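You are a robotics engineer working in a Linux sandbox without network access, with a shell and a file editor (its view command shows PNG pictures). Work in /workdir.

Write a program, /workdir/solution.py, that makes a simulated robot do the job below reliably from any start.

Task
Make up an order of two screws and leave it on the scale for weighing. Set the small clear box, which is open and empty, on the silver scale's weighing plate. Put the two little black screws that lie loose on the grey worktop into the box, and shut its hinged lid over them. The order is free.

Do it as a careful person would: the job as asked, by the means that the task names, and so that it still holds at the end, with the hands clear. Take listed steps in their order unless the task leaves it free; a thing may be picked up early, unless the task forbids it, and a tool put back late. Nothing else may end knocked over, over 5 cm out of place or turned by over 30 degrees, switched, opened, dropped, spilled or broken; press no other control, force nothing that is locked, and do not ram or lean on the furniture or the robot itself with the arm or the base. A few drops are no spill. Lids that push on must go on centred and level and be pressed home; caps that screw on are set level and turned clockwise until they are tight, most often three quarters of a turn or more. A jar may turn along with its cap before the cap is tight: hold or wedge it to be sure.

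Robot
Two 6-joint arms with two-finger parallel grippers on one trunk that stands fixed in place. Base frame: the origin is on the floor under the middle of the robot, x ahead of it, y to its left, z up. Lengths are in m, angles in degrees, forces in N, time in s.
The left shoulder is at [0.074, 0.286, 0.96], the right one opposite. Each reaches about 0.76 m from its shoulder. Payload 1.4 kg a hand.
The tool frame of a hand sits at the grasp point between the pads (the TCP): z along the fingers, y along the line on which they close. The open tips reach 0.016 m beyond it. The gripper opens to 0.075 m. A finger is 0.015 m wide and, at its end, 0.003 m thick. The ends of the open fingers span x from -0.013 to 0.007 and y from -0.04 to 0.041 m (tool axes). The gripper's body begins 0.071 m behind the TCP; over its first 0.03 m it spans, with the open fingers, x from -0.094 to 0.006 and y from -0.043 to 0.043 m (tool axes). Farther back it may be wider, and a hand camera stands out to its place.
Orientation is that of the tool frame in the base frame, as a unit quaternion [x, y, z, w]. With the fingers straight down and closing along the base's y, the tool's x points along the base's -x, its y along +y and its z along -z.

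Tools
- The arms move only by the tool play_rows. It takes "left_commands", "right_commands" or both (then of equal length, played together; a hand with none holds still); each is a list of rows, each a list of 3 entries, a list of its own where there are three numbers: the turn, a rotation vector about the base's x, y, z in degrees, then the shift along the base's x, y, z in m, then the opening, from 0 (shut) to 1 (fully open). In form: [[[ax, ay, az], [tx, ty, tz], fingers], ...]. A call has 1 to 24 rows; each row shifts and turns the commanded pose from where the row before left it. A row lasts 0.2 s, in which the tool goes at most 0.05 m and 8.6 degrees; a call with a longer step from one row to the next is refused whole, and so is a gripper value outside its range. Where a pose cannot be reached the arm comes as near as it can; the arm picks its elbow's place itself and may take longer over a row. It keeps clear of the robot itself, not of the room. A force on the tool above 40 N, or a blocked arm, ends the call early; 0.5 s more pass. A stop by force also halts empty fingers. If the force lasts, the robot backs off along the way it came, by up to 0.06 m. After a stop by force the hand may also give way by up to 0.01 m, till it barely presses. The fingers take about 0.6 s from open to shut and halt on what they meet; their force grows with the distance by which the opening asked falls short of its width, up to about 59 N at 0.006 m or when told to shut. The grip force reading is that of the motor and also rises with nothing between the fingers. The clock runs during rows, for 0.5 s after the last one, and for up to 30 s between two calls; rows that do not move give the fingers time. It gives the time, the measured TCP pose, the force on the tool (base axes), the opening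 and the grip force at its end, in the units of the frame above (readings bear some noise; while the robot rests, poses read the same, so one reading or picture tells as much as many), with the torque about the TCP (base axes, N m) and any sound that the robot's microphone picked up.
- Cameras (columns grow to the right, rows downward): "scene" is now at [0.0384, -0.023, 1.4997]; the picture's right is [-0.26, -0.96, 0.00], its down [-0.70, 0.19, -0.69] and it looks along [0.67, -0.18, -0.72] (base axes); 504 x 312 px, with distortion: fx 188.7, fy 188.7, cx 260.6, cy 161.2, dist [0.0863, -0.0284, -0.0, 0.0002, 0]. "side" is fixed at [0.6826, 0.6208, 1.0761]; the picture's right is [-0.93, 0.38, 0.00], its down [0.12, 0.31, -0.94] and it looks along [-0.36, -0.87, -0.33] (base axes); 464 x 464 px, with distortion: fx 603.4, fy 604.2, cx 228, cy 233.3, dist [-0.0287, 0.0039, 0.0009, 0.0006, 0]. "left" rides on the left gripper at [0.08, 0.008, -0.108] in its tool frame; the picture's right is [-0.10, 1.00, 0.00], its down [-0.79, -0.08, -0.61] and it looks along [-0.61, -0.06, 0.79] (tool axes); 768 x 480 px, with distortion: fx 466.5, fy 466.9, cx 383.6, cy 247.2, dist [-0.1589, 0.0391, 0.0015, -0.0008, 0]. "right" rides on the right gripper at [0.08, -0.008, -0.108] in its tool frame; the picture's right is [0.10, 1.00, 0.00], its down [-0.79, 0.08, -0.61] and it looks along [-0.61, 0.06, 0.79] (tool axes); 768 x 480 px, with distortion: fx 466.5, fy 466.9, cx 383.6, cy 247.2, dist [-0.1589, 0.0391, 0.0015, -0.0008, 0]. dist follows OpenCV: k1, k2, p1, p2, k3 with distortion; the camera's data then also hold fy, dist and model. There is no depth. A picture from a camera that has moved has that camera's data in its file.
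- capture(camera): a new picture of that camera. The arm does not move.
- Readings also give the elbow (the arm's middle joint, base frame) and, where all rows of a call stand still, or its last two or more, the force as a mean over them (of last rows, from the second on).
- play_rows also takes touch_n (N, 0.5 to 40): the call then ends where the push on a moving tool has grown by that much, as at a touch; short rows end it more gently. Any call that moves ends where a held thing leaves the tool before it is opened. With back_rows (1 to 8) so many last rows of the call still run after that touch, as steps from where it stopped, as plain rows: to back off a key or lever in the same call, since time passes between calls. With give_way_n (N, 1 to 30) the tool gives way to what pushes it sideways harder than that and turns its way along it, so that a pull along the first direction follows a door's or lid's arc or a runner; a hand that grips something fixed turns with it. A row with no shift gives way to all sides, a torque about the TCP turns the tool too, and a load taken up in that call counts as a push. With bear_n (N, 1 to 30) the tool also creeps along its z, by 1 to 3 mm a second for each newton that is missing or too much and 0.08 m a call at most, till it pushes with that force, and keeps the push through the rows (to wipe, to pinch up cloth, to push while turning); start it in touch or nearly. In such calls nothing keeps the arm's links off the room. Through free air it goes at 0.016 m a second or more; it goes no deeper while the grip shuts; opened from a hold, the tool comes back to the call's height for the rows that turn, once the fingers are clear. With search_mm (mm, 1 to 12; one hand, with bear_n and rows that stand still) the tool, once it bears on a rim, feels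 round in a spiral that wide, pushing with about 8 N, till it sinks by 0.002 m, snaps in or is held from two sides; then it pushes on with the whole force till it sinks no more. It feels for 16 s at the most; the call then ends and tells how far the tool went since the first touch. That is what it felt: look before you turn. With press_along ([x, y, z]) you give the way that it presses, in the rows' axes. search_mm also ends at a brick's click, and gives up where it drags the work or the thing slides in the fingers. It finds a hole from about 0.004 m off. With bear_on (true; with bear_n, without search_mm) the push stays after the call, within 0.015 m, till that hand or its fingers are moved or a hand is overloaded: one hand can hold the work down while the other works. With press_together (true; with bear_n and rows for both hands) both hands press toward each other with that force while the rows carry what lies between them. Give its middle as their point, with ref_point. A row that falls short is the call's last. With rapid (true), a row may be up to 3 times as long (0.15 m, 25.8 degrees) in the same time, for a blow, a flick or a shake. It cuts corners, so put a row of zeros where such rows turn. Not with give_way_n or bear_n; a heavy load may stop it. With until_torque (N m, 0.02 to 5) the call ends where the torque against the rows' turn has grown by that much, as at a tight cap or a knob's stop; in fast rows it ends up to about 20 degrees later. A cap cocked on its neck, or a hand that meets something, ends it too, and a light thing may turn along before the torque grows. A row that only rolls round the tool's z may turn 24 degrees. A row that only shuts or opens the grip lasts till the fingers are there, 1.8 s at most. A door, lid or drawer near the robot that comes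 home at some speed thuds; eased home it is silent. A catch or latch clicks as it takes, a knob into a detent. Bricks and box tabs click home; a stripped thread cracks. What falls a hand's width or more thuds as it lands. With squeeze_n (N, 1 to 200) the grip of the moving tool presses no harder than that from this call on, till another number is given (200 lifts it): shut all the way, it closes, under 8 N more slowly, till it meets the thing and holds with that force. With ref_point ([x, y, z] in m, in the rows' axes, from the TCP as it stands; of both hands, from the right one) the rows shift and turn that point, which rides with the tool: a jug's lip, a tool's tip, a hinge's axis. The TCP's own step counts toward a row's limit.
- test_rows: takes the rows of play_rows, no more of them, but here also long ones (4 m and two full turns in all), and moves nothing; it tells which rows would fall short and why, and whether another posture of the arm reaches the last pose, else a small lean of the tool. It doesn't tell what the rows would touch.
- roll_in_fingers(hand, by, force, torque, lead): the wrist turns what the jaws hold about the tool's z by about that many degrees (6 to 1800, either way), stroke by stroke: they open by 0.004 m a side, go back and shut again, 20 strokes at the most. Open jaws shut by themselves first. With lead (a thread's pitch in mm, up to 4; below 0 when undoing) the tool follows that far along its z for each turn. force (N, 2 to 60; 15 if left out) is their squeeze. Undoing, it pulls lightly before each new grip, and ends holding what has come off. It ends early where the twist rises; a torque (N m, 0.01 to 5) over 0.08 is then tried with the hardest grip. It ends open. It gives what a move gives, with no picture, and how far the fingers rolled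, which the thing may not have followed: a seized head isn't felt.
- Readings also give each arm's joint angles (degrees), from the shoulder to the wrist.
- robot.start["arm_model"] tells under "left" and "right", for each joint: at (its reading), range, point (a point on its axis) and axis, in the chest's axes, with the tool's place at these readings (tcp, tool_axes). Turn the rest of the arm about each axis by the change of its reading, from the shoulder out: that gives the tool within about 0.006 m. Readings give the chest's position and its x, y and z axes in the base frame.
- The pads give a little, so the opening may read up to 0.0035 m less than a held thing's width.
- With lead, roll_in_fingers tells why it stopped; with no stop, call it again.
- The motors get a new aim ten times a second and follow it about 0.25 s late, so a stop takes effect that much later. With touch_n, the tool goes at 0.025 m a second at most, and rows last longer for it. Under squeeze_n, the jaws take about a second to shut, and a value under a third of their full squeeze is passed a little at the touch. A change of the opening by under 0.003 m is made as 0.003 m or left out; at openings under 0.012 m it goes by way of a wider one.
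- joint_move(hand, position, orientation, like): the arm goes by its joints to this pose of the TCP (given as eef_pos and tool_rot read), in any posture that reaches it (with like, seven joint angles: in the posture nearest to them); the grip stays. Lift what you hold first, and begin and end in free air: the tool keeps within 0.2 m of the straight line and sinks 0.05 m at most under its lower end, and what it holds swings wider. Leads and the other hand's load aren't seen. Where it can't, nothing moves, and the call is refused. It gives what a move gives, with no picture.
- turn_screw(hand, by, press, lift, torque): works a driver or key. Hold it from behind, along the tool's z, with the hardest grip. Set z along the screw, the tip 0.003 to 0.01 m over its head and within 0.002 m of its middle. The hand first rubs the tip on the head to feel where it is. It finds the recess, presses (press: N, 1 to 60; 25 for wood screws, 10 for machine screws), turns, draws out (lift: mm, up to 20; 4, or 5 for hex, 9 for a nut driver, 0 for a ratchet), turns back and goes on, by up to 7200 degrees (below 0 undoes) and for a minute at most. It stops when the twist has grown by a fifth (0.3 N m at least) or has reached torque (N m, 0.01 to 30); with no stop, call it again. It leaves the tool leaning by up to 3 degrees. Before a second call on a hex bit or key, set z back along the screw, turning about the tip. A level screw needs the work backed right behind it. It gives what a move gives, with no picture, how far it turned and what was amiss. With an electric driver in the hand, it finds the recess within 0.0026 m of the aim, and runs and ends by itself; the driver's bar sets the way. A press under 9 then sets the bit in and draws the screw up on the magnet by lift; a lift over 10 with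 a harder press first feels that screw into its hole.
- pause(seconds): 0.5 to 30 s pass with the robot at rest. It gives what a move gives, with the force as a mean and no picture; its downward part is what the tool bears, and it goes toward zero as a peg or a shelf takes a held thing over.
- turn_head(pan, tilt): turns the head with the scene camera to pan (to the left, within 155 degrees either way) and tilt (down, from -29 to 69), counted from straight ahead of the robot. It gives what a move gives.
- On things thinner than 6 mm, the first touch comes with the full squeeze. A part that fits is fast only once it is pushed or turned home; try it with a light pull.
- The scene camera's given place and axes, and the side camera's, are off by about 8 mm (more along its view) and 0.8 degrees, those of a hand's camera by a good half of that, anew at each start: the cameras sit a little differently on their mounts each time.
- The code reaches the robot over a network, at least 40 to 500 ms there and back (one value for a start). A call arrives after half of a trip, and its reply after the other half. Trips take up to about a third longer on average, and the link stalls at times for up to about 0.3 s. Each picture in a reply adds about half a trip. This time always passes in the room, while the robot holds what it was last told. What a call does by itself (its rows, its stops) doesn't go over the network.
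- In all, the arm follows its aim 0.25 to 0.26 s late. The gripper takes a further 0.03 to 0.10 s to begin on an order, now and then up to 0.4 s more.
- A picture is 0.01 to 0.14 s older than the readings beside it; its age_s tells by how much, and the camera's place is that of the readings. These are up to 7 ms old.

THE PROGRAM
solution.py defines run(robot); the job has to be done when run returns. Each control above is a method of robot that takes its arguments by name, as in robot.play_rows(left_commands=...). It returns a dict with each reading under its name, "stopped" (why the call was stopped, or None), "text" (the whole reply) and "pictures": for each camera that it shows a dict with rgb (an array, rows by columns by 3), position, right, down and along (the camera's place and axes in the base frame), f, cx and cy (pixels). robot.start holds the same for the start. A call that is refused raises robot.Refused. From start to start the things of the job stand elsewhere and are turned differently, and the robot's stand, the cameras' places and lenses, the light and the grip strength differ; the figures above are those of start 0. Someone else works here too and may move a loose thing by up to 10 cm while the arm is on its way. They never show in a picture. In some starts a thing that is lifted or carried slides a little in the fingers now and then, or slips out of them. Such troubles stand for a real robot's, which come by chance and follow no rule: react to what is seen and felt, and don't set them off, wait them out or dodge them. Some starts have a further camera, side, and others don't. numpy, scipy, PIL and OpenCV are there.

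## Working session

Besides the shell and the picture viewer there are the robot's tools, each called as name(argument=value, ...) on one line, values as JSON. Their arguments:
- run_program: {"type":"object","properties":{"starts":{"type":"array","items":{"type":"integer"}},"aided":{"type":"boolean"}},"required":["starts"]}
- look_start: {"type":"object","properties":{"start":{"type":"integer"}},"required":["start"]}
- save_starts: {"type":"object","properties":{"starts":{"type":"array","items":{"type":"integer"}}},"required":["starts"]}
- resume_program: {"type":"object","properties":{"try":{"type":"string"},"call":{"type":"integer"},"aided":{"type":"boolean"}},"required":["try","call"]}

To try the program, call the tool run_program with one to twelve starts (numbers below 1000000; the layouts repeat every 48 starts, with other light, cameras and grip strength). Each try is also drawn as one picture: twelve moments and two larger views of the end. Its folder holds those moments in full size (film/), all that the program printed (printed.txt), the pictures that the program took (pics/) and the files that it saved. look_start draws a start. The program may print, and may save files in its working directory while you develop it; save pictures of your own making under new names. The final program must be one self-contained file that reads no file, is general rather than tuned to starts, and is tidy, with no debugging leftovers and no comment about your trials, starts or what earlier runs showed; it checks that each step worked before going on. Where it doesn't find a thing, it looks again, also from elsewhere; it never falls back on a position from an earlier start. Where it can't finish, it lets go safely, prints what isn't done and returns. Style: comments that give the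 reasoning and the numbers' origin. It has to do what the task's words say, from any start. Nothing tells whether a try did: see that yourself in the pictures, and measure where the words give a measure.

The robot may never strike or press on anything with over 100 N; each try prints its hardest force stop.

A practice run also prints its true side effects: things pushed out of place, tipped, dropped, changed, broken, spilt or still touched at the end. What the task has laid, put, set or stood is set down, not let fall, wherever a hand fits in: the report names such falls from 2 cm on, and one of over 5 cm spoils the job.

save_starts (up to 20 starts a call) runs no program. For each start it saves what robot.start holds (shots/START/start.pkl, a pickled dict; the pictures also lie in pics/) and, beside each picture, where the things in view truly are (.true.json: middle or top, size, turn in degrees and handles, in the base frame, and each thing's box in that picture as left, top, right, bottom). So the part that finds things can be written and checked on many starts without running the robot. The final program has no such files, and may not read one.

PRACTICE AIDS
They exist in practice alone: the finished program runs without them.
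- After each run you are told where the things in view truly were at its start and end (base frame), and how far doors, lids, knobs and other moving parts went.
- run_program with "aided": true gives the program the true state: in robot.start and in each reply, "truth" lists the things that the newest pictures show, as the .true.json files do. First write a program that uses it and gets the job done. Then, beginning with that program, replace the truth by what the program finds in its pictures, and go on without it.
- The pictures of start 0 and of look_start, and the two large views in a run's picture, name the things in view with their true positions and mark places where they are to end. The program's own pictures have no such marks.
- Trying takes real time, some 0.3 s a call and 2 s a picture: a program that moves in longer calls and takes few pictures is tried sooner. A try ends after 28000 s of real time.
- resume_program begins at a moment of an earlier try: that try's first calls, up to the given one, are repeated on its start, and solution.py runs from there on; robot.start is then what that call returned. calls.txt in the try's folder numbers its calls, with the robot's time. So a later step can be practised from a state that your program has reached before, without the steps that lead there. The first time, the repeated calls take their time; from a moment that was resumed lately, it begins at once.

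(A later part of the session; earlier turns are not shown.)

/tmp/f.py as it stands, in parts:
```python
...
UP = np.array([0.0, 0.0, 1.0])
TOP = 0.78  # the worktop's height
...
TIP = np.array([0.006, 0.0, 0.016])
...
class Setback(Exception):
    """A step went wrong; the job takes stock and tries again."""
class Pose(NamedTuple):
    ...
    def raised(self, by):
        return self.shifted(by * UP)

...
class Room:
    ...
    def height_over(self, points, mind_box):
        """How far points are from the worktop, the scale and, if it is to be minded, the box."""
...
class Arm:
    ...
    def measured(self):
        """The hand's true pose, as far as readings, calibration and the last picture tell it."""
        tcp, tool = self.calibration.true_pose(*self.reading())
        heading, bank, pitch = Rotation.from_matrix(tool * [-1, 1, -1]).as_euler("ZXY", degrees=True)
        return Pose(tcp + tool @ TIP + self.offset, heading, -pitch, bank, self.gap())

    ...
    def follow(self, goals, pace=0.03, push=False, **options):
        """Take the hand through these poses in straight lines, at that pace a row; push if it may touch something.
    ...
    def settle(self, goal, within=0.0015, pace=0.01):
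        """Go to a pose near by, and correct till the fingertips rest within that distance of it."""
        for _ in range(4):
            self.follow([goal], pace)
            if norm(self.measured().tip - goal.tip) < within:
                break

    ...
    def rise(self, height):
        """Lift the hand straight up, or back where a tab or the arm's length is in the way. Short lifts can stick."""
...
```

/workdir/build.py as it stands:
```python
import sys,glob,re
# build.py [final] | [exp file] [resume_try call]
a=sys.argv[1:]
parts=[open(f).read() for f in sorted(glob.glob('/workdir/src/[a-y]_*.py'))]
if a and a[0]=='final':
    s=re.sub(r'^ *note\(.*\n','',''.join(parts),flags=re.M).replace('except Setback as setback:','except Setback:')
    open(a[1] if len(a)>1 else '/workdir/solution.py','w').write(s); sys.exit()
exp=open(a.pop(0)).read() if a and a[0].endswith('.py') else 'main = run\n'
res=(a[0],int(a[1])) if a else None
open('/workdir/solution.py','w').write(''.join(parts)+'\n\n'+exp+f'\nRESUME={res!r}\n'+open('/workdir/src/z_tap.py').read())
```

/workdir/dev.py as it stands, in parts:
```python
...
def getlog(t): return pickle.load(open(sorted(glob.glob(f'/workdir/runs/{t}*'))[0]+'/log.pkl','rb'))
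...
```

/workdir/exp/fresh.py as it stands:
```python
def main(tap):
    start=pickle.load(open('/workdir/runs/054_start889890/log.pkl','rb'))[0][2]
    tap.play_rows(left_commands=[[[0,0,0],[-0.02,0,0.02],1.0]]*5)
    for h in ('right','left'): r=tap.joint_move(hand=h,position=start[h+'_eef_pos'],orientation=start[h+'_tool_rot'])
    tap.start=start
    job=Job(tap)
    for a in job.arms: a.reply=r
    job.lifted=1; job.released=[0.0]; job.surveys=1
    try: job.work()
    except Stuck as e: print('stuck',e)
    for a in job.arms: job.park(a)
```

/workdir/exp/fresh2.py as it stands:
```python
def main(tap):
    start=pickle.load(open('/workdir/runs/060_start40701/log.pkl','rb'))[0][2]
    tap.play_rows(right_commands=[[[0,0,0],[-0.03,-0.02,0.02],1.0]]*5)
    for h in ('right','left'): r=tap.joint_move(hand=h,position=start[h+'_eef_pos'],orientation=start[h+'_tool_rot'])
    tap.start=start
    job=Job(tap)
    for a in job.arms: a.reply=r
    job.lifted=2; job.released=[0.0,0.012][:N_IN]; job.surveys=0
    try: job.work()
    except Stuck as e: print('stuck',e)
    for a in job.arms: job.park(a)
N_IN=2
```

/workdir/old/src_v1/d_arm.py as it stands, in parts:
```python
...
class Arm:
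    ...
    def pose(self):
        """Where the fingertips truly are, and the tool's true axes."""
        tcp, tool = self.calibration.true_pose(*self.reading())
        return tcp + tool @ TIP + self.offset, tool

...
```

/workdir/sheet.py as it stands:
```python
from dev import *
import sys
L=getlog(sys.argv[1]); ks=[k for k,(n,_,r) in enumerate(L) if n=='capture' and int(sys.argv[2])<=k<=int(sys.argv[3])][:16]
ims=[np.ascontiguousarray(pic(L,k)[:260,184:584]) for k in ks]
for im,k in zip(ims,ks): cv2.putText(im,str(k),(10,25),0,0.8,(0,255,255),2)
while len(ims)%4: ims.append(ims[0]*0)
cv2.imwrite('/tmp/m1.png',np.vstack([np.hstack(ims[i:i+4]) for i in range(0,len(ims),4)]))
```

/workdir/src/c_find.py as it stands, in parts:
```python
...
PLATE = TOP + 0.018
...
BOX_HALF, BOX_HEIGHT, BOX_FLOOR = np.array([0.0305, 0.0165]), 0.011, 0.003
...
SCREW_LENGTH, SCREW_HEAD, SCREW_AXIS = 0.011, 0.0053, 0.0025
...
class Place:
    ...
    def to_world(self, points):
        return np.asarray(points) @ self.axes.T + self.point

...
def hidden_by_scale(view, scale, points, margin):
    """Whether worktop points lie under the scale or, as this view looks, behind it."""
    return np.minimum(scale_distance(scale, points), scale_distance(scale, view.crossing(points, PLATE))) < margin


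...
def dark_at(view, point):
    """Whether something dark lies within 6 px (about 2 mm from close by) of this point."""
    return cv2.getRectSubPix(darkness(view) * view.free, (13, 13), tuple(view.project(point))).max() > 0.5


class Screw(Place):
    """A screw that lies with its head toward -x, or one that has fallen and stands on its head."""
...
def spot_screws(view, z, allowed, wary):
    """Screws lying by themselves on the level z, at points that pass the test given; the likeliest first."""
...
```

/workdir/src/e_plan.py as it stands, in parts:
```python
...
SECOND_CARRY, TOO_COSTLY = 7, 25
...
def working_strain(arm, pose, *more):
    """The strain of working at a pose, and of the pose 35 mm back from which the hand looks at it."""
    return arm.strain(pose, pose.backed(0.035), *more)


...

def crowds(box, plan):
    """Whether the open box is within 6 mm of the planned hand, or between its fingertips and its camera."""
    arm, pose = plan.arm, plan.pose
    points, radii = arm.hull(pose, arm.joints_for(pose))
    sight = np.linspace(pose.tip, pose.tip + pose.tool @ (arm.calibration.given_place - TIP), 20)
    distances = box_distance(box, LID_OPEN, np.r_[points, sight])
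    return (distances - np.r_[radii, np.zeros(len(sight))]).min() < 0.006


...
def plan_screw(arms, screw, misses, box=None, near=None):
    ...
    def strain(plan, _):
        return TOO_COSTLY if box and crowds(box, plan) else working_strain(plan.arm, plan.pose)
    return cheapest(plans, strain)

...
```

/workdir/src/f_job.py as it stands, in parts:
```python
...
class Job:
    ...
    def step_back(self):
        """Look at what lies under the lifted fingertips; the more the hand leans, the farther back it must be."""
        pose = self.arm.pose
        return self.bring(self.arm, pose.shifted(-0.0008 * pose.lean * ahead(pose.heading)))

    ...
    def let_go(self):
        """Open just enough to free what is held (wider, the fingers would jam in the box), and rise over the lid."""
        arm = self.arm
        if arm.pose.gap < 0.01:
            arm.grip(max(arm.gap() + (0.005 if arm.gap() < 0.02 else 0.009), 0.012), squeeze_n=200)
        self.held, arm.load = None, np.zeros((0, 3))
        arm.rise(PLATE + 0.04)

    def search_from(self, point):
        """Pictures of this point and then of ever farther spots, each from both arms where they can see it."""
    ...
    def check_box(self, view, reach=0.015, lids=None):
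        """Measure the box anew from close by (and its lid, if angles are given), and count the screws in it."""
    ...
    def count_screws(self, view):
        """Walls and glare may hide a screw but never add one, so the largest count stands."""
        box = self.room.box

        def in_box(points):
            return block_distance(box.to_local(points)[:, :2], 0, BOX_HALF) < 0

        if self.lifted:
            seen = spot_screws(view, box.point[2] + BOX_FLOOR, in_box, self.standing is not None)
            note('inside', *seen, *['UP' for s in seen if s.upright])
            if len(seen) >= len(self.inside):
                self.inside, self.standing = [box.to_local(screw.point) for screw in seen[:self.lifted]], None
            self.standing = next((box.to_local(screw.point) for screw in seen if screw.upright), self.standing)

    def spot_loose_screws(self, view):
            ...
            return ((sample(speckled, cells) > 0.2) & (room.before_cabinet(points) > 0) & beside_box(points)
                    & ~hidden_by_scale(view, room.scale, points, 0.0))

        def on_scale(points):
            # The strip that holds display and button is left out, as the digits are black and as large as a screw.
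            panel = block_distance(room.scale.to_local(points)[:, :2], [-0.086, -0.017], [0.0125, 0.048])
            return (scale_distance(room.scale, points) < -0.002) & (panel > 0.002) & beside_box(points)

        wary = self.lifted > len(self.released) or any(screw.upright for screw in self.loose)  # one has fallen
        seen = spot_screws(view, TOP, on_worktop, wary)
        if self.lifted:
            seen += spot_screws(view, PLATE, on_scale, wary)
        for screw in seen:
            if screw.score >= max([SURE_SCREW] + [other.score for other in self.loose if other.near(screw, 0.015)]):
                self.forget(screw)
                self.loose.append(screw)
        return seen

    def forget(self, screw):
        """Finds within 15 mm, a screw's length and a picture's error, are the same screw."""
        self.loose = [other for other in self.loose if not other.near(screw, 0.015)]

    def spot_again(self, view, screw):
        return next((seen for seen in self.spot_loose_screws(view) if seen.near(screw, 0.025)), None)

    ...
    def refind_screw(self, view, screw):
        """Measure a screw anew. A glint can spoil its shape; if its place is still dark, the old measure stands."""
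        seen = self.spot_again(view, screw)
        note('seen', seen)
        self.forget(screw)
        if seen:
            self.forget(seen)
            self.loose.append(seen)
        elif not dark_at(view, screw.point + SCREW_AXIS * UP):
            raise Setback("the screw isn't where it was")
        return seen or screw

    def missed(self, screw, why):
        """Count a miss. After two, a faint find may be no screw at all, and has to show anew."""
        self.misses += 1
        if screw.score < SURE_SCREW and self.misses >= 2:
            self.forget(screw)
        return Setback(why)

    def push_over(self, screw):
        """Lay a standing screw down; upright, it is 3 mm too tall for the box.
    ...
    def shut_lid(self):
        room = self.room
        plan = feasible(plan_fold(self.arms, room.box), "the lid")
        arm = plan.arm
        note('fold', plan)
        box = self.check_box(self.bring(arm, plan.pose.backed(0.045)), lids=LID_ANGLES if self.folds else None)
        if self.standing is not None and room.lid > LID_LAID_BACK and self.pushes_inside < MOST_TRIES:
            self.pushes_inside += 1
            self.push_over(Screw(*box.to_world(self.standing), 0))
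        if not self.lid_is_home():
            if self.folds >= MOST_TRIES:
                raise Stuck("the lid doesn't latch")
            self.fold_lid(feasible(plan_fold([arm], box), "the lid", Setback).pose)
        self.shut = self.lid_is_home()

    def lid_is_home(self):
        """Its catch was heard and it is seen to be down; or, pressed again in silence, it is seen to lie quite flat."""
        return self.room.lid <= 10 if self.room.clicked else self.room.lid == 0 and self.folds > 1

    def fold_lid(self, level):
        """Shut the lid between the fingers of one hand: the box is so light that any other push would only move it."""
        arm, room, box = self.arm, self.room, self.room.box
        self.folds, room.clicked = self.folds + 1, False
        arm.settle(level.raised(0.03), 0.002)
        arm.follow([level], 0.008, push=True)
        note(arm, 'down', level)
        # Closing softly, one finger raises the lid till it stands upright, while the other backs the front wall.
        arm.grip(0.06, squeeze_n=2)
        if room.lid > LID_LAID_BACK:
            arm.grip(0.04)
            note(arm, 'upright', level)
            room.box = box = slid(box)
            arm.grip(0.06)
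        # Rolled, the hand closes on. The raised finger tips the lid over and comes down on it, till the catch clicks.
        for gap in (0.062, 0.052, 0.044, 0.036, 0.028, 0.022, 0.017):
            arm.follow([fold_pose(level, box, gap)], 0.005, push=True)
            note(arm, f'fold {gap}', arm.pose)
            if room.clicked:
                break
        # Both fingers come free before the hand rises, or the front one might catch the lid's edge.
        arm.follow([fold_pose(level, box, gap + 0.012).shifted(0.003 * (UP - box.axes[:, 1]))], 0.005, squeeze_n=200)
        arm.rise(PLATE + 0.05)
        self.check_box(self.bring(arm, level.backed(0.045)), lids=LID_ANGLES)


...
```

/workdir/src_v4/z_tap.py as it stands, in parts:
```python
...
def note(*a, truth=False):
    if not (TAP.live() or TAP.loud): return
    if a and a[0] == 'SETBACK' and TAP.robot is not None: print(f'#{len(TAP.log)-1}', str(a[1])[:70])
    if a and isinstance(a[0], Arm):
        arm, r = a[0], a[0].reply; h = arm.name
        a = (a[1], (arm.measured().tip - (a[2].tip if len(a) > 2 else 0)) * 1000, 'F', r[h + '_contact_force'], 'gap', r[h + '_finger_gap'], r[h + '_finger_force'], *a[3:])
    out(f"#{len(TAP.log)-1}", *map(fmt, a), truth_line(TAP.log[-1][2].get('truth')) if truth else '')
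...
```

View /tmp/m1.png

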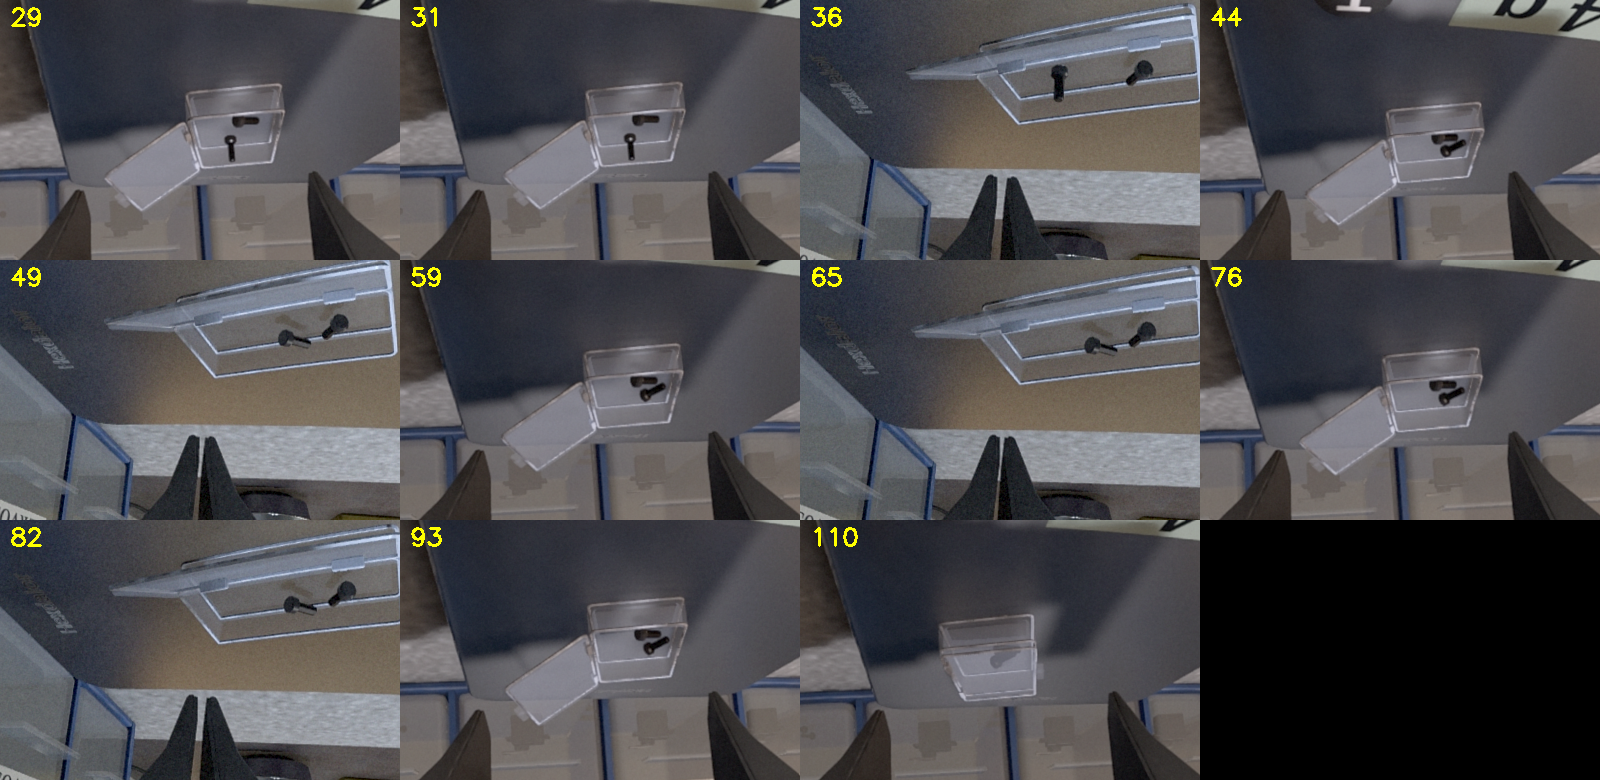

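```bash
cd /workdir && python3 - <<'E'
def sub(f,a,b):
    s=open(f).read(); assert s.count(a)==1,(f,a,s.count(a)); open(f,'w').write(s.replace(a,b))
j='src/f_job.py'
sub(j,'in_box, self.standing is not None)','in_box, self.wary())')
sub(j,'''        wary = self.lifted > len(self.released) or any(screw.upright for screw in self.loose)  # one has fallen
        seen = spot_screws(view, TOP, on_worktop, wary)
        if self.lifted:
            seen += spot_screws(view, PLATE, on_scale, wary)
''','''        seen = spot_screws(view, TOP, on_worktop, self.wary())
        if self.lifted:
            seen += spot_screws(view, PLATE, on_scale, self.wary())
''')
sub(j,'''    def forget(self, screw):
''','''    def wary(self):
        """Whether a screw may well stand on its head: one has been missed, or has left the fingers outside the box."""
        return self.misses > 0 or self.lifted > len(self.released) + bool(self.held)

    def forget(self, screw):
''')
sub(j,'''            self.forget(screw)
            self.push_over(screw)
''','''            self.forget(screw)
            self.push_over(screw)
            raise Setback("the screw stood on its head")
''')
sub(j,'''        arm.rise(PLATE + 0.04)
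        raise Setback("a screw stood on its head")
''','''        arm.rise(PLATE + 0.04)
''')
sub(j,'''            self.pushes_inside += 1
            self.push_over(Screw(*box.to_world(self.standing), 0))
        if not self.lid_is_home():
''','''            spot, self.standing, self.pushes_inside = self.standing, None, self.pushes_inside + 1
            self.push_over(Screw(*box.to_world(spot), 0))
            self.check_box(self.step_back())
        elif not self.lid_is_home():
''')
E
sed -i 's/^N_IN=2/N_IN=1/' exp/fresh2.py; python3 build.py exp/fresh2.py
```

```text
(no output)
```

resume_program(try="059_start40701", call=141)

```text
start 40701: the program ran to its end; ended at 435 s after 94 calls; force stops 0; side effects: none; picture: runs/064_start40701/film.png
truly, at the start (base frame, m): clear screw box middle [0.534, -0.24, 0.785], turned 32.0 degrees; kitchen scale pan top [0.636, -0.057, 0.798], turned -135.0 degrees; motor screw middle [0.369, -0.122, 0.783], turned 6.0 degrees; screw box top [0.534, -0.24, 0.784], turned 32.0 degrees; motor screw middle [0.707, 0.19, 0.783], turned 55.0 degrees; screw box lid middle [0.517, -0.212, 0.8], turned to 150.0 degrees (shut 0.0, open 150.0); kitchen scale tare button middle [0.524, -0.022, 0.799], slid to -0.0 (shut 0.0, open 0.002); kitchen scale middle [0.624, -0.044, 0.789], turned -135.0 degrees
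truly, at the end (base frame, m): clear screw box middle [0.612, -0.072, 0.803], turned 150.0 degrees; kitchen scale pan top [0.636, -0.057, 0.798], turned -135.0 degrees; motor screw middle [0.616, -0.072, 0.804], turned -37.0 degrees; screw box top [0.612, -0.072, 0.802], turned 150.0 degrees; motor screw middle [0.6, -0.065, 0.805], turned 31.0 degrees; screw box lid middle [0.612, -0.071, 0.81], turned to -0.0 degrees (shut 0.0, open 150.0); top right parts cabinet drawer middle [0.657, -0.283, 1.015], slid to 0.0 (shut 0.0, open 0.125); middle right parts cabinet drawer middle [0.657, -0.283, 0.917], slid to 0.0 (shut 0.0, open 0.125); motor screw middle [0.638, -0.264, 0.795], turned -115.0 degrees; bottom right parts cabinet drawer middle [0.657, -0.283, 0.82], slid to 0.0 (shut 0.0, open 0.125); kitchen scale tare button middle [0.524, -0.022, 0.799], slid to -0.0 (shut 0.0, open 0.002); motor screw middle [0.656, -0.282, 0.795], turned -115.0 degrees; top third parts cabinet drawer middle [0.726, -0.215, 1.015], slid to 0.0 (shut 0.0, open 0.125)
truly, parts that move: screw box lid turns from 0 (shut) to 150 (open) degrees: 150 at the start, 0 to 150 on the way, -0 at the end; kitchen scale tare button slides from 0 (shut) to 2 (open) mm: -0 at the start, -0 to -0 on the way, -0 at the end; top right parts cabinet drawer slides from 0 (shut) to 125 (open) mm: 0 at the start, 0 to 0 on the way, 0 at the end; middle right parts cabinet drawer slides from 0 (shut) to 125 (open) mm: 0 at the start, 0 to 0 on the way, 0 at the end; bottom right parts cabinet drawer slides from 0 (shut) to 125 (open) mm: 0 at the start, 0 to 0 on the way, 0 at the end; top third parts cabinet drawer slides from 0 (shut) to 125 (open) mm: 0 at the start, 0 to 0 on the way, 0 at the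 end; middle third parts cabinet drawer slides from 0 (shut) to 125 (open) mm: 0 at the start, 0 to 0 on the way, 0 at the end; bottom third parts cabinet drawer slides from 0 (shut) to 125 (open) mm: 0 at the start, 0 to 0 on the way, 0 at the end
#32 the screw stood on its head
```

```bash
cd /workdir && grep -E "push|seen|SETBACK|screw" runs/064*/notes.txt | cut -c1-230; python3 - <<'E'
from dev import *
L=getlog('058'); n=len(open('runs/058_start889890/calls.txt').read().strip().split('\n')); print(n-(len(L)-1))
E
head -3 runs/058_start889890/calls.txt; python3 build.py exp/fresh.py
```

```text
#18 screw (0.5439,-0.1099,0.0; 0.92) <4.4 right [ 540. -112.  780.] h26 l12 b0 True> <4.4 right [ 540. -112.  780.] h26 l12 b0 True> local [ 46.6  75.5 -18. ] 
#21 seen (0.5435,-0.1096,0.0; 0.80) 
#21 push <1.9 right [ 536. -102.  780.] h30 l20 b0 [ 544. -116.  780.] h30 l20 b0> [15, 14, 14, 15, 16, 12, 8, 1, 0, 0, 1, 0, 0, 0, 2, 0, 2, 11] 
#30 before push [-2.9 -2.6  2.3] F [-8.6, -4.3, 0.9] gap 0.0022 0.1 
#31 pushed [-1.3 -0.8  8.9] F [-11.1, -5.1, 0.5] gap 0.0022 0.0 
#32 SETBACK the screw stood on its head 
#41 screw (0.5512,-0.1192,-50.0; 0.97) <3.2 right [ 549. -121.  780.] h40 l20 b0 True> <3.1 right [ 548. -122.  780.] h40 l12 b0 True> local [ 38.   79.8 -18. ] 
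#43 seen (0.5517,-0.1195,-50.0; 0.85) 
130
1 2.7 s play_rows
2 4.8 s play_rows
3 5.1 s capture
```

resume_program(try="058_start889890", call=130)

```text
start 889890: the program ran to its end; ended at 712 s after 227 calls; force stops 0; side effects: none; picture: runs/065_start889890/film.png
truly, at the start (base frame, m): clear screw box middle [0.536, -0.184, 0.785], turned 41.0 degrees; kitchen scale pan top [0.617, 0.082, 0.798], turned -135.0 degrees; motor screw middle [0.451, 0.088, 0.783], turned 51.0 degrees; screw box top [0.536, -0.184, 0.784], turned 41.0 degrees; motor screw middle [0.644, 0.242, 0.783], turned 110.0 degrees; screw box lid middle [0.515, -0.159, 0.8], turned to 150.0 degrees (shut 0.0, open 150.0); kitchen scale tare button middle [0.504, 0.117, 0.799], slid to -0.0 (shut 0.0, open 0.002); kitchen scale middle [0.604, 0.095, 0.789], turned -135.0 degrees; top drawer middle [0.616, 0.035, 0.668], slid to 0.0 (shut 0.0, open 0.365)
truly, at the end (base frame, m): clear screw box middle [0.613, 0.089, 0.803], turned 149.0 degrees; kitchen scale pan top [0.617, 0.082, 0.798], turned -135.0 degrees; motor screw middle [0.628, 0.088, 0.805], turned 64.0 degrees; screw box top [0.613, 0.089, 0.802], turned 149.0 degrees; motor screw middle [0.652, 0.201, 0.782], turned -41.0 degrees; screw box lid middle [0.596, 0.062, 0.818], turned to 149.7 degrees (shut 0.0, open 150.0); kitchen scale tare button middle [0.504, 0.117, 0.799], slid to -0.0 (shut 0.0, open 0.002); top right parts cabinet drawer middle [0.657, -0.213, 1.015], slid to 0.0 (shut 0.0, open 0.125); middle right parts cabinet drawer middle [0.657, -0.213, 0.917], slid to 0.0 (shut 0.0, open 0.125); kitchen scale middle [0.604, 0.095, 0.789], turned -135.0 degrees; bottom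 right parts cabinet drawer middle [0.657, -0.213, 0.82], slid to 0.0 (shut 0.0, open 0.125)
truly, parts that move: screw box lid turns from 0 (shut) to 150 (open) degrees: 150 at the start, 149.7 to 150 on the way, 149.7 at the end; kitchen scale tare button slides from 0 (shut) to 2 (open) mm: -0 at the start, -0 to -0 on the way, -0 at the end; top drawer slides from 0 (shut) to 365 (open) mm: 0 at the start, 0 to 0 on the way, 0 at the end; bottom left parts cabinet drawer slides from 0 (shut) to 125 (open) mm: 0 at the start, 0 to 0 on the way, 0 at the end; second drawer slides from 0 (shut) to 365 (open) mm: 0 at the start, 0 to 0 on the way, 0 at the end; bottom second parts cabinet drawer slides from 0 (shut) to 125 (open) mm: 0 at the start, 0 to 0 on the way, 0 at the end; middle left parts cabinet drawer slides from 0 (shut) to 125 (open) mm: 0 at the start, 0 to 0 on the way, 0 at the end; top right parts cabinet drawer slides from 0 (shut) to 125 (open) mm: 0 at the start, 0 to 0 on the way, 0 at the end
#31 the screw stood on its head
#37 the screw isn't where it was
#44 the screw isn't where it was
#51 the screw isn't where it was
#58 the screw isn't where it was
#65 the screw isn't where it was
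#72 the screw isn't where it was
#79 the screw isn't where it was
#86 the screw isn't where it was
#91 the screw isn't where it was
#99 the screw isn't where it was
#106 the screw isn't where it was
#113 the screw isn't where it was
#120 the screw isn't where it was
#125 the screw isn't where it was
#133 the screw isn't where it was
#140 the screw isn't where it was
#147 the screw isn't where it was
#154 the screw isn't where it was
#161 the screw isn't where it was
#168 the screw isn't where it was
#175 the screw isn't where it was
#182 the screw isn't where it was
#189 the screw isn't where it was
#196 the screw isn't where it was
#203 the screw isn't where it was
#208 the screw isn't where it was
#216 the screw isn't where it was
#223 the screw isn't where it was
stuck too many steps went wrong
```

```bash
cd /workdir && cut -c1-230 runs/065*/notes.txt | grep -v "spot_box" | awk -F'[# ]' '$2>17 && $2<52'; grep -E "push|seen|SETBACK|screw" runs/058*/notes.txt | cut -c1-200; python3 sheet.py 065 19 52
```

```text
#19 [771, 730, 833, 669, 753, 946] scale (0.5929,0.0853,-46.6; 0.61) cab (0.3694,-0.3825,-46.3; 75.50) box (0.6023,0.0803,147.8; 0.82) scr (0.6362,0.2014,10.0; 0.94) 
#19 screw (0.6362,0.2014,10.0; 0.94) <7.8 left [637. 200. 780.] h-70 l45 b0 True> <7.8 left [637. 200. 780.] h-70 l45 b0 True> local [  35.8 -120.6  -18. ] 
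#22 look l 158 [-1.8 -0.2  0.3] 
#22 seen (0.6329,0.2014,0.0; 0.92) 
#22 push <0.6 left [627. 210. 780.] h30 l34 b0 [635. 196. 780.] h30 l34 b0> [8, 4, 2, 2, 1, 1, 1, 1, 7, 8, 8, 7, 8, 2, 1, 0, 3, 7] 
#27 look l 227 [-1.   0.8  0.6] 
#28 before push [ 0.7 -0.2  4.5] F [-5.4, 2.5, 1.9] gap 0.0011 0.0 
#29 pushed [ 0.1 -0.3 11.4] F [-9.7, 3.0, 0.8] gap 0.0011 0.1 
#31 SETBACK the screw stood on its head 
#35 look l 244 [-1.1 -0.3  0.1] 
#35 inside (0.6166,0.0801,60.0; 0.86) 
#35 screw (0.6427,0.1916,-40.0; 0.96) <6.6 left [643. 192. 780.] h40 l40 b0 True> <6.6 left [643. 192. 780.] h40 l40 b0 True> local [  25.  -115.7  -18. ] 
#37 look l 171 [-0.6  0.9  0.8] 
#37 seen None 
#37 SETBACK the screw isn't where it was 
#42 look l 240 [-1.  -0.1  0.3] 
#42 inside (0.6166,0.0803,60.0; 0.87) 
#42 screw (0.6424,0.1918,-40.0; 0.96) <6.6 left [643. 192. 780.] h40 l40 b0 True> <6.6 left [643. 192. 780.] h40 l40 b0 True> local [  25.4 -115.7  -18. ] 
#44 look l 183 [-0.8  1.1  0.6] 
#44 seen None 
#44 SETBACK the screw isn't where it was 
#49 look l 228 [-0.9 -0.1  0.1] 
#49 inside (0.6166,0.0802,60.0; 0.86) 
#49 screw (0.6426,0.1917,-45.0; 0.95) <5.4 left [643. 192. 780.] h40 l40 b0 True> <5.4 left [643. 192. 780.] h40 l40 b0 True> local [  25.2 -115.8  -18. ] 
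#51 look l 175 [-0.5  1.1  0.6] 
#51 seen None 
#51 SETBACK the screw isn't where it was 
#19 screw (0.6365,0.2013,15.0; 0.94) <6.5 left [637. 200. 780.] h-70 l45 b0 True> <6.5 left [637. 200. 780.] h-70 l45 b0 True> local [  34.4 -122.1  -18. ] 
#22 seen (0.6329,0.2004,0.0; 0.93) 
#24 SETBACK the screw stood on its head box [0.613, 0.089, 0.803] y149 t0 | scr [0.628, 0.088, 0.805] y64 | scr [0.642, 0.21, 0.785] y-39 | lid 149.7
#29 screw (0.6330,0.1998,0.0; 0.96) <3.9 left [631. 200. 780.] h-10 l28 b0 True> <3.9 left [631. 200. 780.] h-10 l28 b0 True> local [  36.6 -118.9  -18. ] 
#31 seen (0.6320,0.2001,0.0; 0.92) 
#34 SETBACK the screw stood on its head box [0.613, 0.089, 0.803] y149 t0 | scr [0.628, 0.088, 0.805] y64 | scr [0.642, 0.21, 0.785] y-39 | lid 149.7
#39 screw (0.6330,0.1995,0.0; 0.95) <4.0 left [631. 200. 780.] h-10 l28 b0 True> <4.0 left [631. 200. 780.] h-10 l28 b0 True> local [  36.4 -118.7  -18. ] 
#41 seen (0.6319,0.1998,0.0; 0.93) 
#46 SETBACK the screw stood on its head box [0.613, 0.089, 0.803] y149 t0 | scr [0.628, 0.088, 0.805] y64 | scr [0.644, 0.221, 0.783] y73 | lid 149.7
#51 screw (0.6339,0.2113,80.0; 0.95) <3.2 left [632. 212. 780.] h-10 l28 b0 True> <3.2 left [632. 212. 780.] h-10 l28 b0 True> local [  41.9 -129.1  -18. ] 
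#53 seen (0.6337,0.2114,80.0; 0.91) 
#76 screw (0.6274,0.0563,-60.0; 0.92) <25.0 None None > <7.4 left [629.  57. 798.] h20 l45 b0 True> local [-32.4  10.5   0. ] 
```

View /tmp/m1.png

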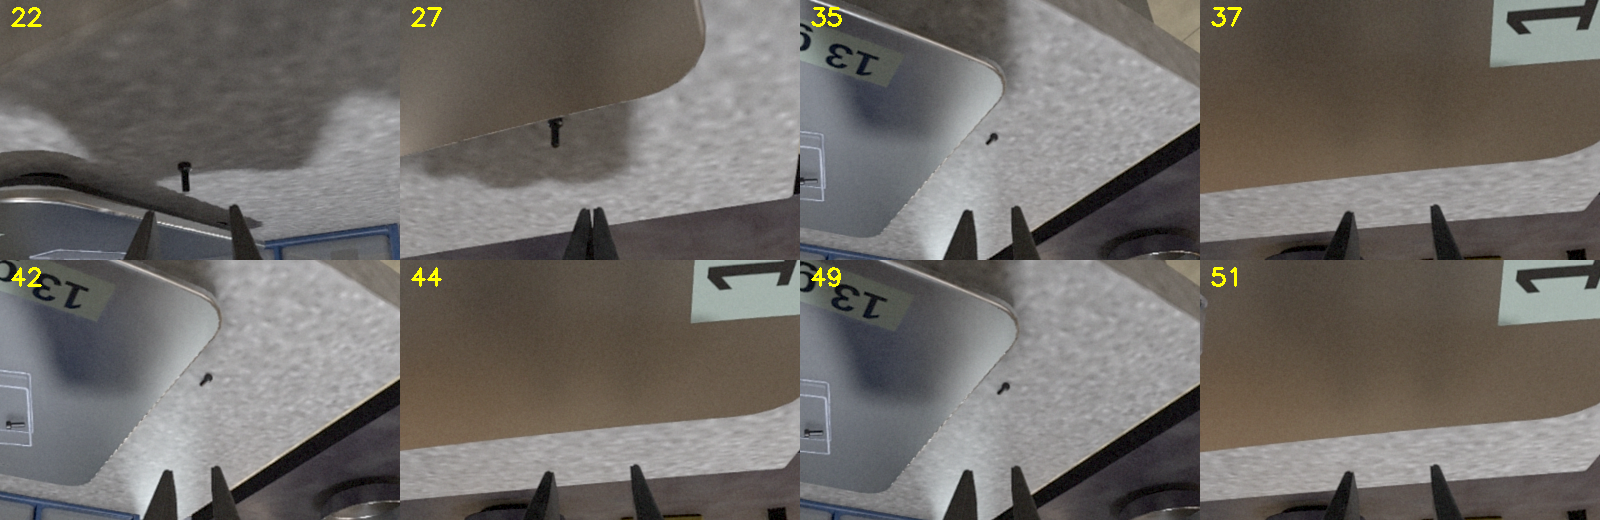

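```bash
cd /workdir && python3 - <<'E'
def sub(f,a,b):
    s=open(f).read(); assert s.count(a)==1,(f,a,s.count(a)); open(f,'w').write(s.replace(a,b))
j='src/f_job.py'; e='src/e_plan.py'
sub(e,'''def crowds(box, plan):
''','''def line_of_sight(arm, pose):
    """Points from just over the fingertips to the hand's camera."""
    return np.linspace(pose.tip + SCREW_AXIS * UP, pose.tip + pose.tool @ (arm.calibration.given_place - TIP), 30)


def crowds(box, plan):
''')
sub(e,'''    sight = np.linspace(pose.tip, pose.tip + pose.tool @ (arm.calibration.given_place - TIP), 20)
''','''    sight = line_of_sight(arm, pose)
''')
sub(e,'''        return TOO_COSTLY if box and crowds(box, plan) else working_strain(plan.arm, plan.pose)
''','''        if box and crowds(box, plan):
            return TOO_COSTLY
        # Close behind the scale, the hand can't see the screw and must go by an earlier, rougher measure.
        blind = plan.arm.room.height_over(line_of_sight(plan.arm, plan.pose), mind_box=False).min() < 0
        return working_strain(plan.arm, plan.pose) + 4 * blind
''')
sub(j,'''        """Measure a screw anew. A glint can spoil its shape; if its place is still dark, the old measure stands."""
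        seen = self.spot_again(view, screw)
''','''        """Measure a screw anew. If its place is hidden, or dark with a glint spoiling its shape, the old one stands."""
        seen = self.spot_again(view, screw)
        hidden = screw.point[2] == TOP and hidden_by_scale(view, self.room.scale, screw.point, 0.003)
''')
sub(j,'''        elif not dark_at(view, screw.point + SCREW_AXIS * UP):
            raise Setback("the screw isn't where it was")
''','''        elif not hidden and not dark_at(view, screw.point + SCREW_AXIS * UP):
            raise self.missed(screw, "the screw isn't where it was")
''')
E
python3 build.py exp/fresh.py
```

```text
(no output)
```

resume_program(try="065_start889890", call=165)

```text
start 889890: the program ran to its end; ended at 428 s after 65 calls; force stops 0; side effects: none; picture: runs/066_start889890/film.png
truly, at the start (base frame, m): clear screw box middle [0.536, -0.184, 0.785], turned 41.0 degrees; kitchen scale pan top [0.617, 0.082, 0.798], turned -135.0 degrees; motor screw middle [0.451, 0.088, 0.783], turned 51.0 degrees; screw box top [0.536, -0.184, 0.784], turned 41.0 degrees; motor screw middle [0.644, 0.242, 0.783], turned 110.0 degrees; screw box lid middle [0.515, -0.159, 0.8], turned to 150.0 degrees (shut 0.0, open 150.0); kitchen scale tare button middle [0.504, 0.117, 0.799], slid to -0.0 (shut 0.0, open 0.002); kitchen scale middle [0.604, 0.095, 0.789], turned -135.0 degrees; top drawer middle [0.616, 0.035, 0.668], slid to 0.0 (shut 0.0, open 0.365)
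truly, at the end (base frame, m): clear screw box middle [0.603, 0.074, 0.803], turned 150.0 degrees; kitchen scale pan top [0.617, 0.082, 0.798], turned -135.0 degrees; motor screw middle [0.619, 0.073, 0.805], turned 65.0 degrees; screw box top [0.603, 0.074, 0.802], turned 150.0 degrees; motor screw middle [0.593, 0.083, 0.804], turned -115.0 degrees; screw box lid middle [0.604, 0.074, 0.81], turned to -0.0 degrees (shut 0.0, open 150.0); kitchen scale tare button middle [0.504, 0.117, 0.799], slid to -0.0 (shut 0.0, open 0.002); top right parts cabinet drawer middle [0.657, -0.213, 1.015], slid to 0.0 (shut 0.0, open 0.125); middle right parts cabinet drawer middle [0.657, -0.213, 0.917], slid to 0.0 (shut 0.0, open 0.125); kitchen scale middle [0.604, 0.095, 0.789], turned -135.0 degrees; motor screw middle [0.638, -0.194, 0.795], turned -115.0 degrees; bottom right parts cabinet drawer middle [0.657, -0.213, 0.82], slid to 0.0 (shut 0.0, open 0.125); motor screw middle [0.656, -0.211, 0.795], turned -115.0 degrees
truly, parts that move: screw box lid turns from 0 (shut) to 150 (open) degrees: 150 at the start, 0 to 150 on the way, -0 at the end; kitchen scale tare button slides from 0 (shut) to 2 (open) mm: -0 at the start, -0 to -0 on the way, -0 at the end; top drawer slides from 0 (shut) to 365 (open) mm: 0 at the start, 0 to 0 on the way, 0 at the end; bottom left parts cabinet drawer slides from 0 (shut) to 125 (open) mm: 0 at the start, 0 to 0 on the way, 0 at the end; second drawer slides from 0 (shut) to 365 (open) mm: 0 at the start, 0 to 0 on the way, 0 at the end; bottom second parts cabinet drawer slides from 0 (shut) to 125 (open) mm: 0 at the start, 0 to 0 on the way, 0 at the end; middle left parts cabinet drawer slides from 0 (shut) to 125 (open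) mm: 0 at the start, 0 to 0 on the way, 0 at the end; top right parts cabinet drawer slides from 0 (shut) to 125 (open) mm: 0 at the start, 0 to 0 on the way, 0 at the end
```

```bash
cd /workdir && grep -h -B1 " upright \[" runs/0[3-6]*/notes.txt | grep " down " | sed 's/.*down \[ *//; s/\].*//' | awk '{print $3}' | sort -n | tr '\n' ' '; echo; grep -h SETBACK runs/04[0-9]*/notes.txt runs/05[0-2]*/notes.txt | sed 's/^#[0-9]* SETBACK //' | cut -c1-45 | sort | uniq -c | sort -rn | head -20; ls runs | awk -F_ '{print $1}' | uniq -c | awk '$1>3{printf "%s:%s ",$2,$1}'
```

```text
0. 0.4 0.4 0.5 0.7 0.8 0.9 1. 1.1 1.1 1.1 1.1 1.2 1.2 1.2 1.2 1.4 1.4 1.5 1.5 1.6 1.6 1.6 1.6 1.8 1.8 1.8 1.9 2. 2. 2. 2. 2.1 2.1 2.3 2.4 2.4 2.5 2.5 2.5 2.5 2.7 3.4 3.5 3.7 3.7 3.7 3.8 6. 12.4 16. 
     20 the box isn't where it was 
     17 the screw isn't gripped as meant box [0.579, 
     10 the screw lies otherwise than it seemed box [
      8 the screw isn't where it was box [0.591, -0.0
      5 the screw isn't where it was 
      3 the screw isn't gripped as meant 
      2 the screw stood on its head box [0.579, -0.00
      2 the screw isn't gripped as meant box [0.575, 
      2 the box isn't where it was box [0.536, 0.043,
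      2 stopped in row 8 (left hand): the force on th
      2 stopped in row 3 (right hand): the held thing
      1 the screw lies otherwise than it seemed 
      1 the screw isn't where it was box [0.536, 0.04
      1 the screw isn't where it was box [0.533, 0.01
      1 the screw isn't where it was box [0.498, 0.06
      1 the screw isn't gripped as meant box [0.613, 
      1 the screw isn't gripped as meant box [0.531, 
      1 the screw isn't gripped as meant box [0.53, -
      1 the screw has left the fingers 
      1 the fingers fall short of the screw, and woul
014:4 018:4 019:6 020:4 027:4 037:4 040:4 042:10 043:10 047:6 048:6 049:6 051:6 052:4 053:12 059:12 
```

```bash
cd /workdir && python3 - <<'E'
def sub(f,a,b):
    s=open(f).read(); assert s.count(a)==1,(f,a,s.count(a)); open(f,'w').write(s.replace(a,b))
j='src/f_job.py'
sub(j,'''        self.folds, room.clicked = self.folds + 1, False
        arm.settle(level.raised(0.03), 0.002)
        arm.follow([level], 0.008, push=True)
        note(arm, 'down', level)
''','''        self.folds, room.clicked = self.folds + 1, False
        arm.settle(level.raised(0.03), 0.002)
        # The fingertips must be below the middle of the wall. A stretched arm may stop short and need a lower aim.
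        for deeper in (0, 0.003, 0.006):
            arm.follow([level.raised(-deeper)], 0.008, push=True)
            note(arm, 'down', level)
            if arm.measured().tip[2] < PLATE + BOX_HEIGHT / 2:
                break
        else:
            raise Setback("the fingers didn't come down beside the box")
''')
E
python3 build.py
```

```text
(no output)
```

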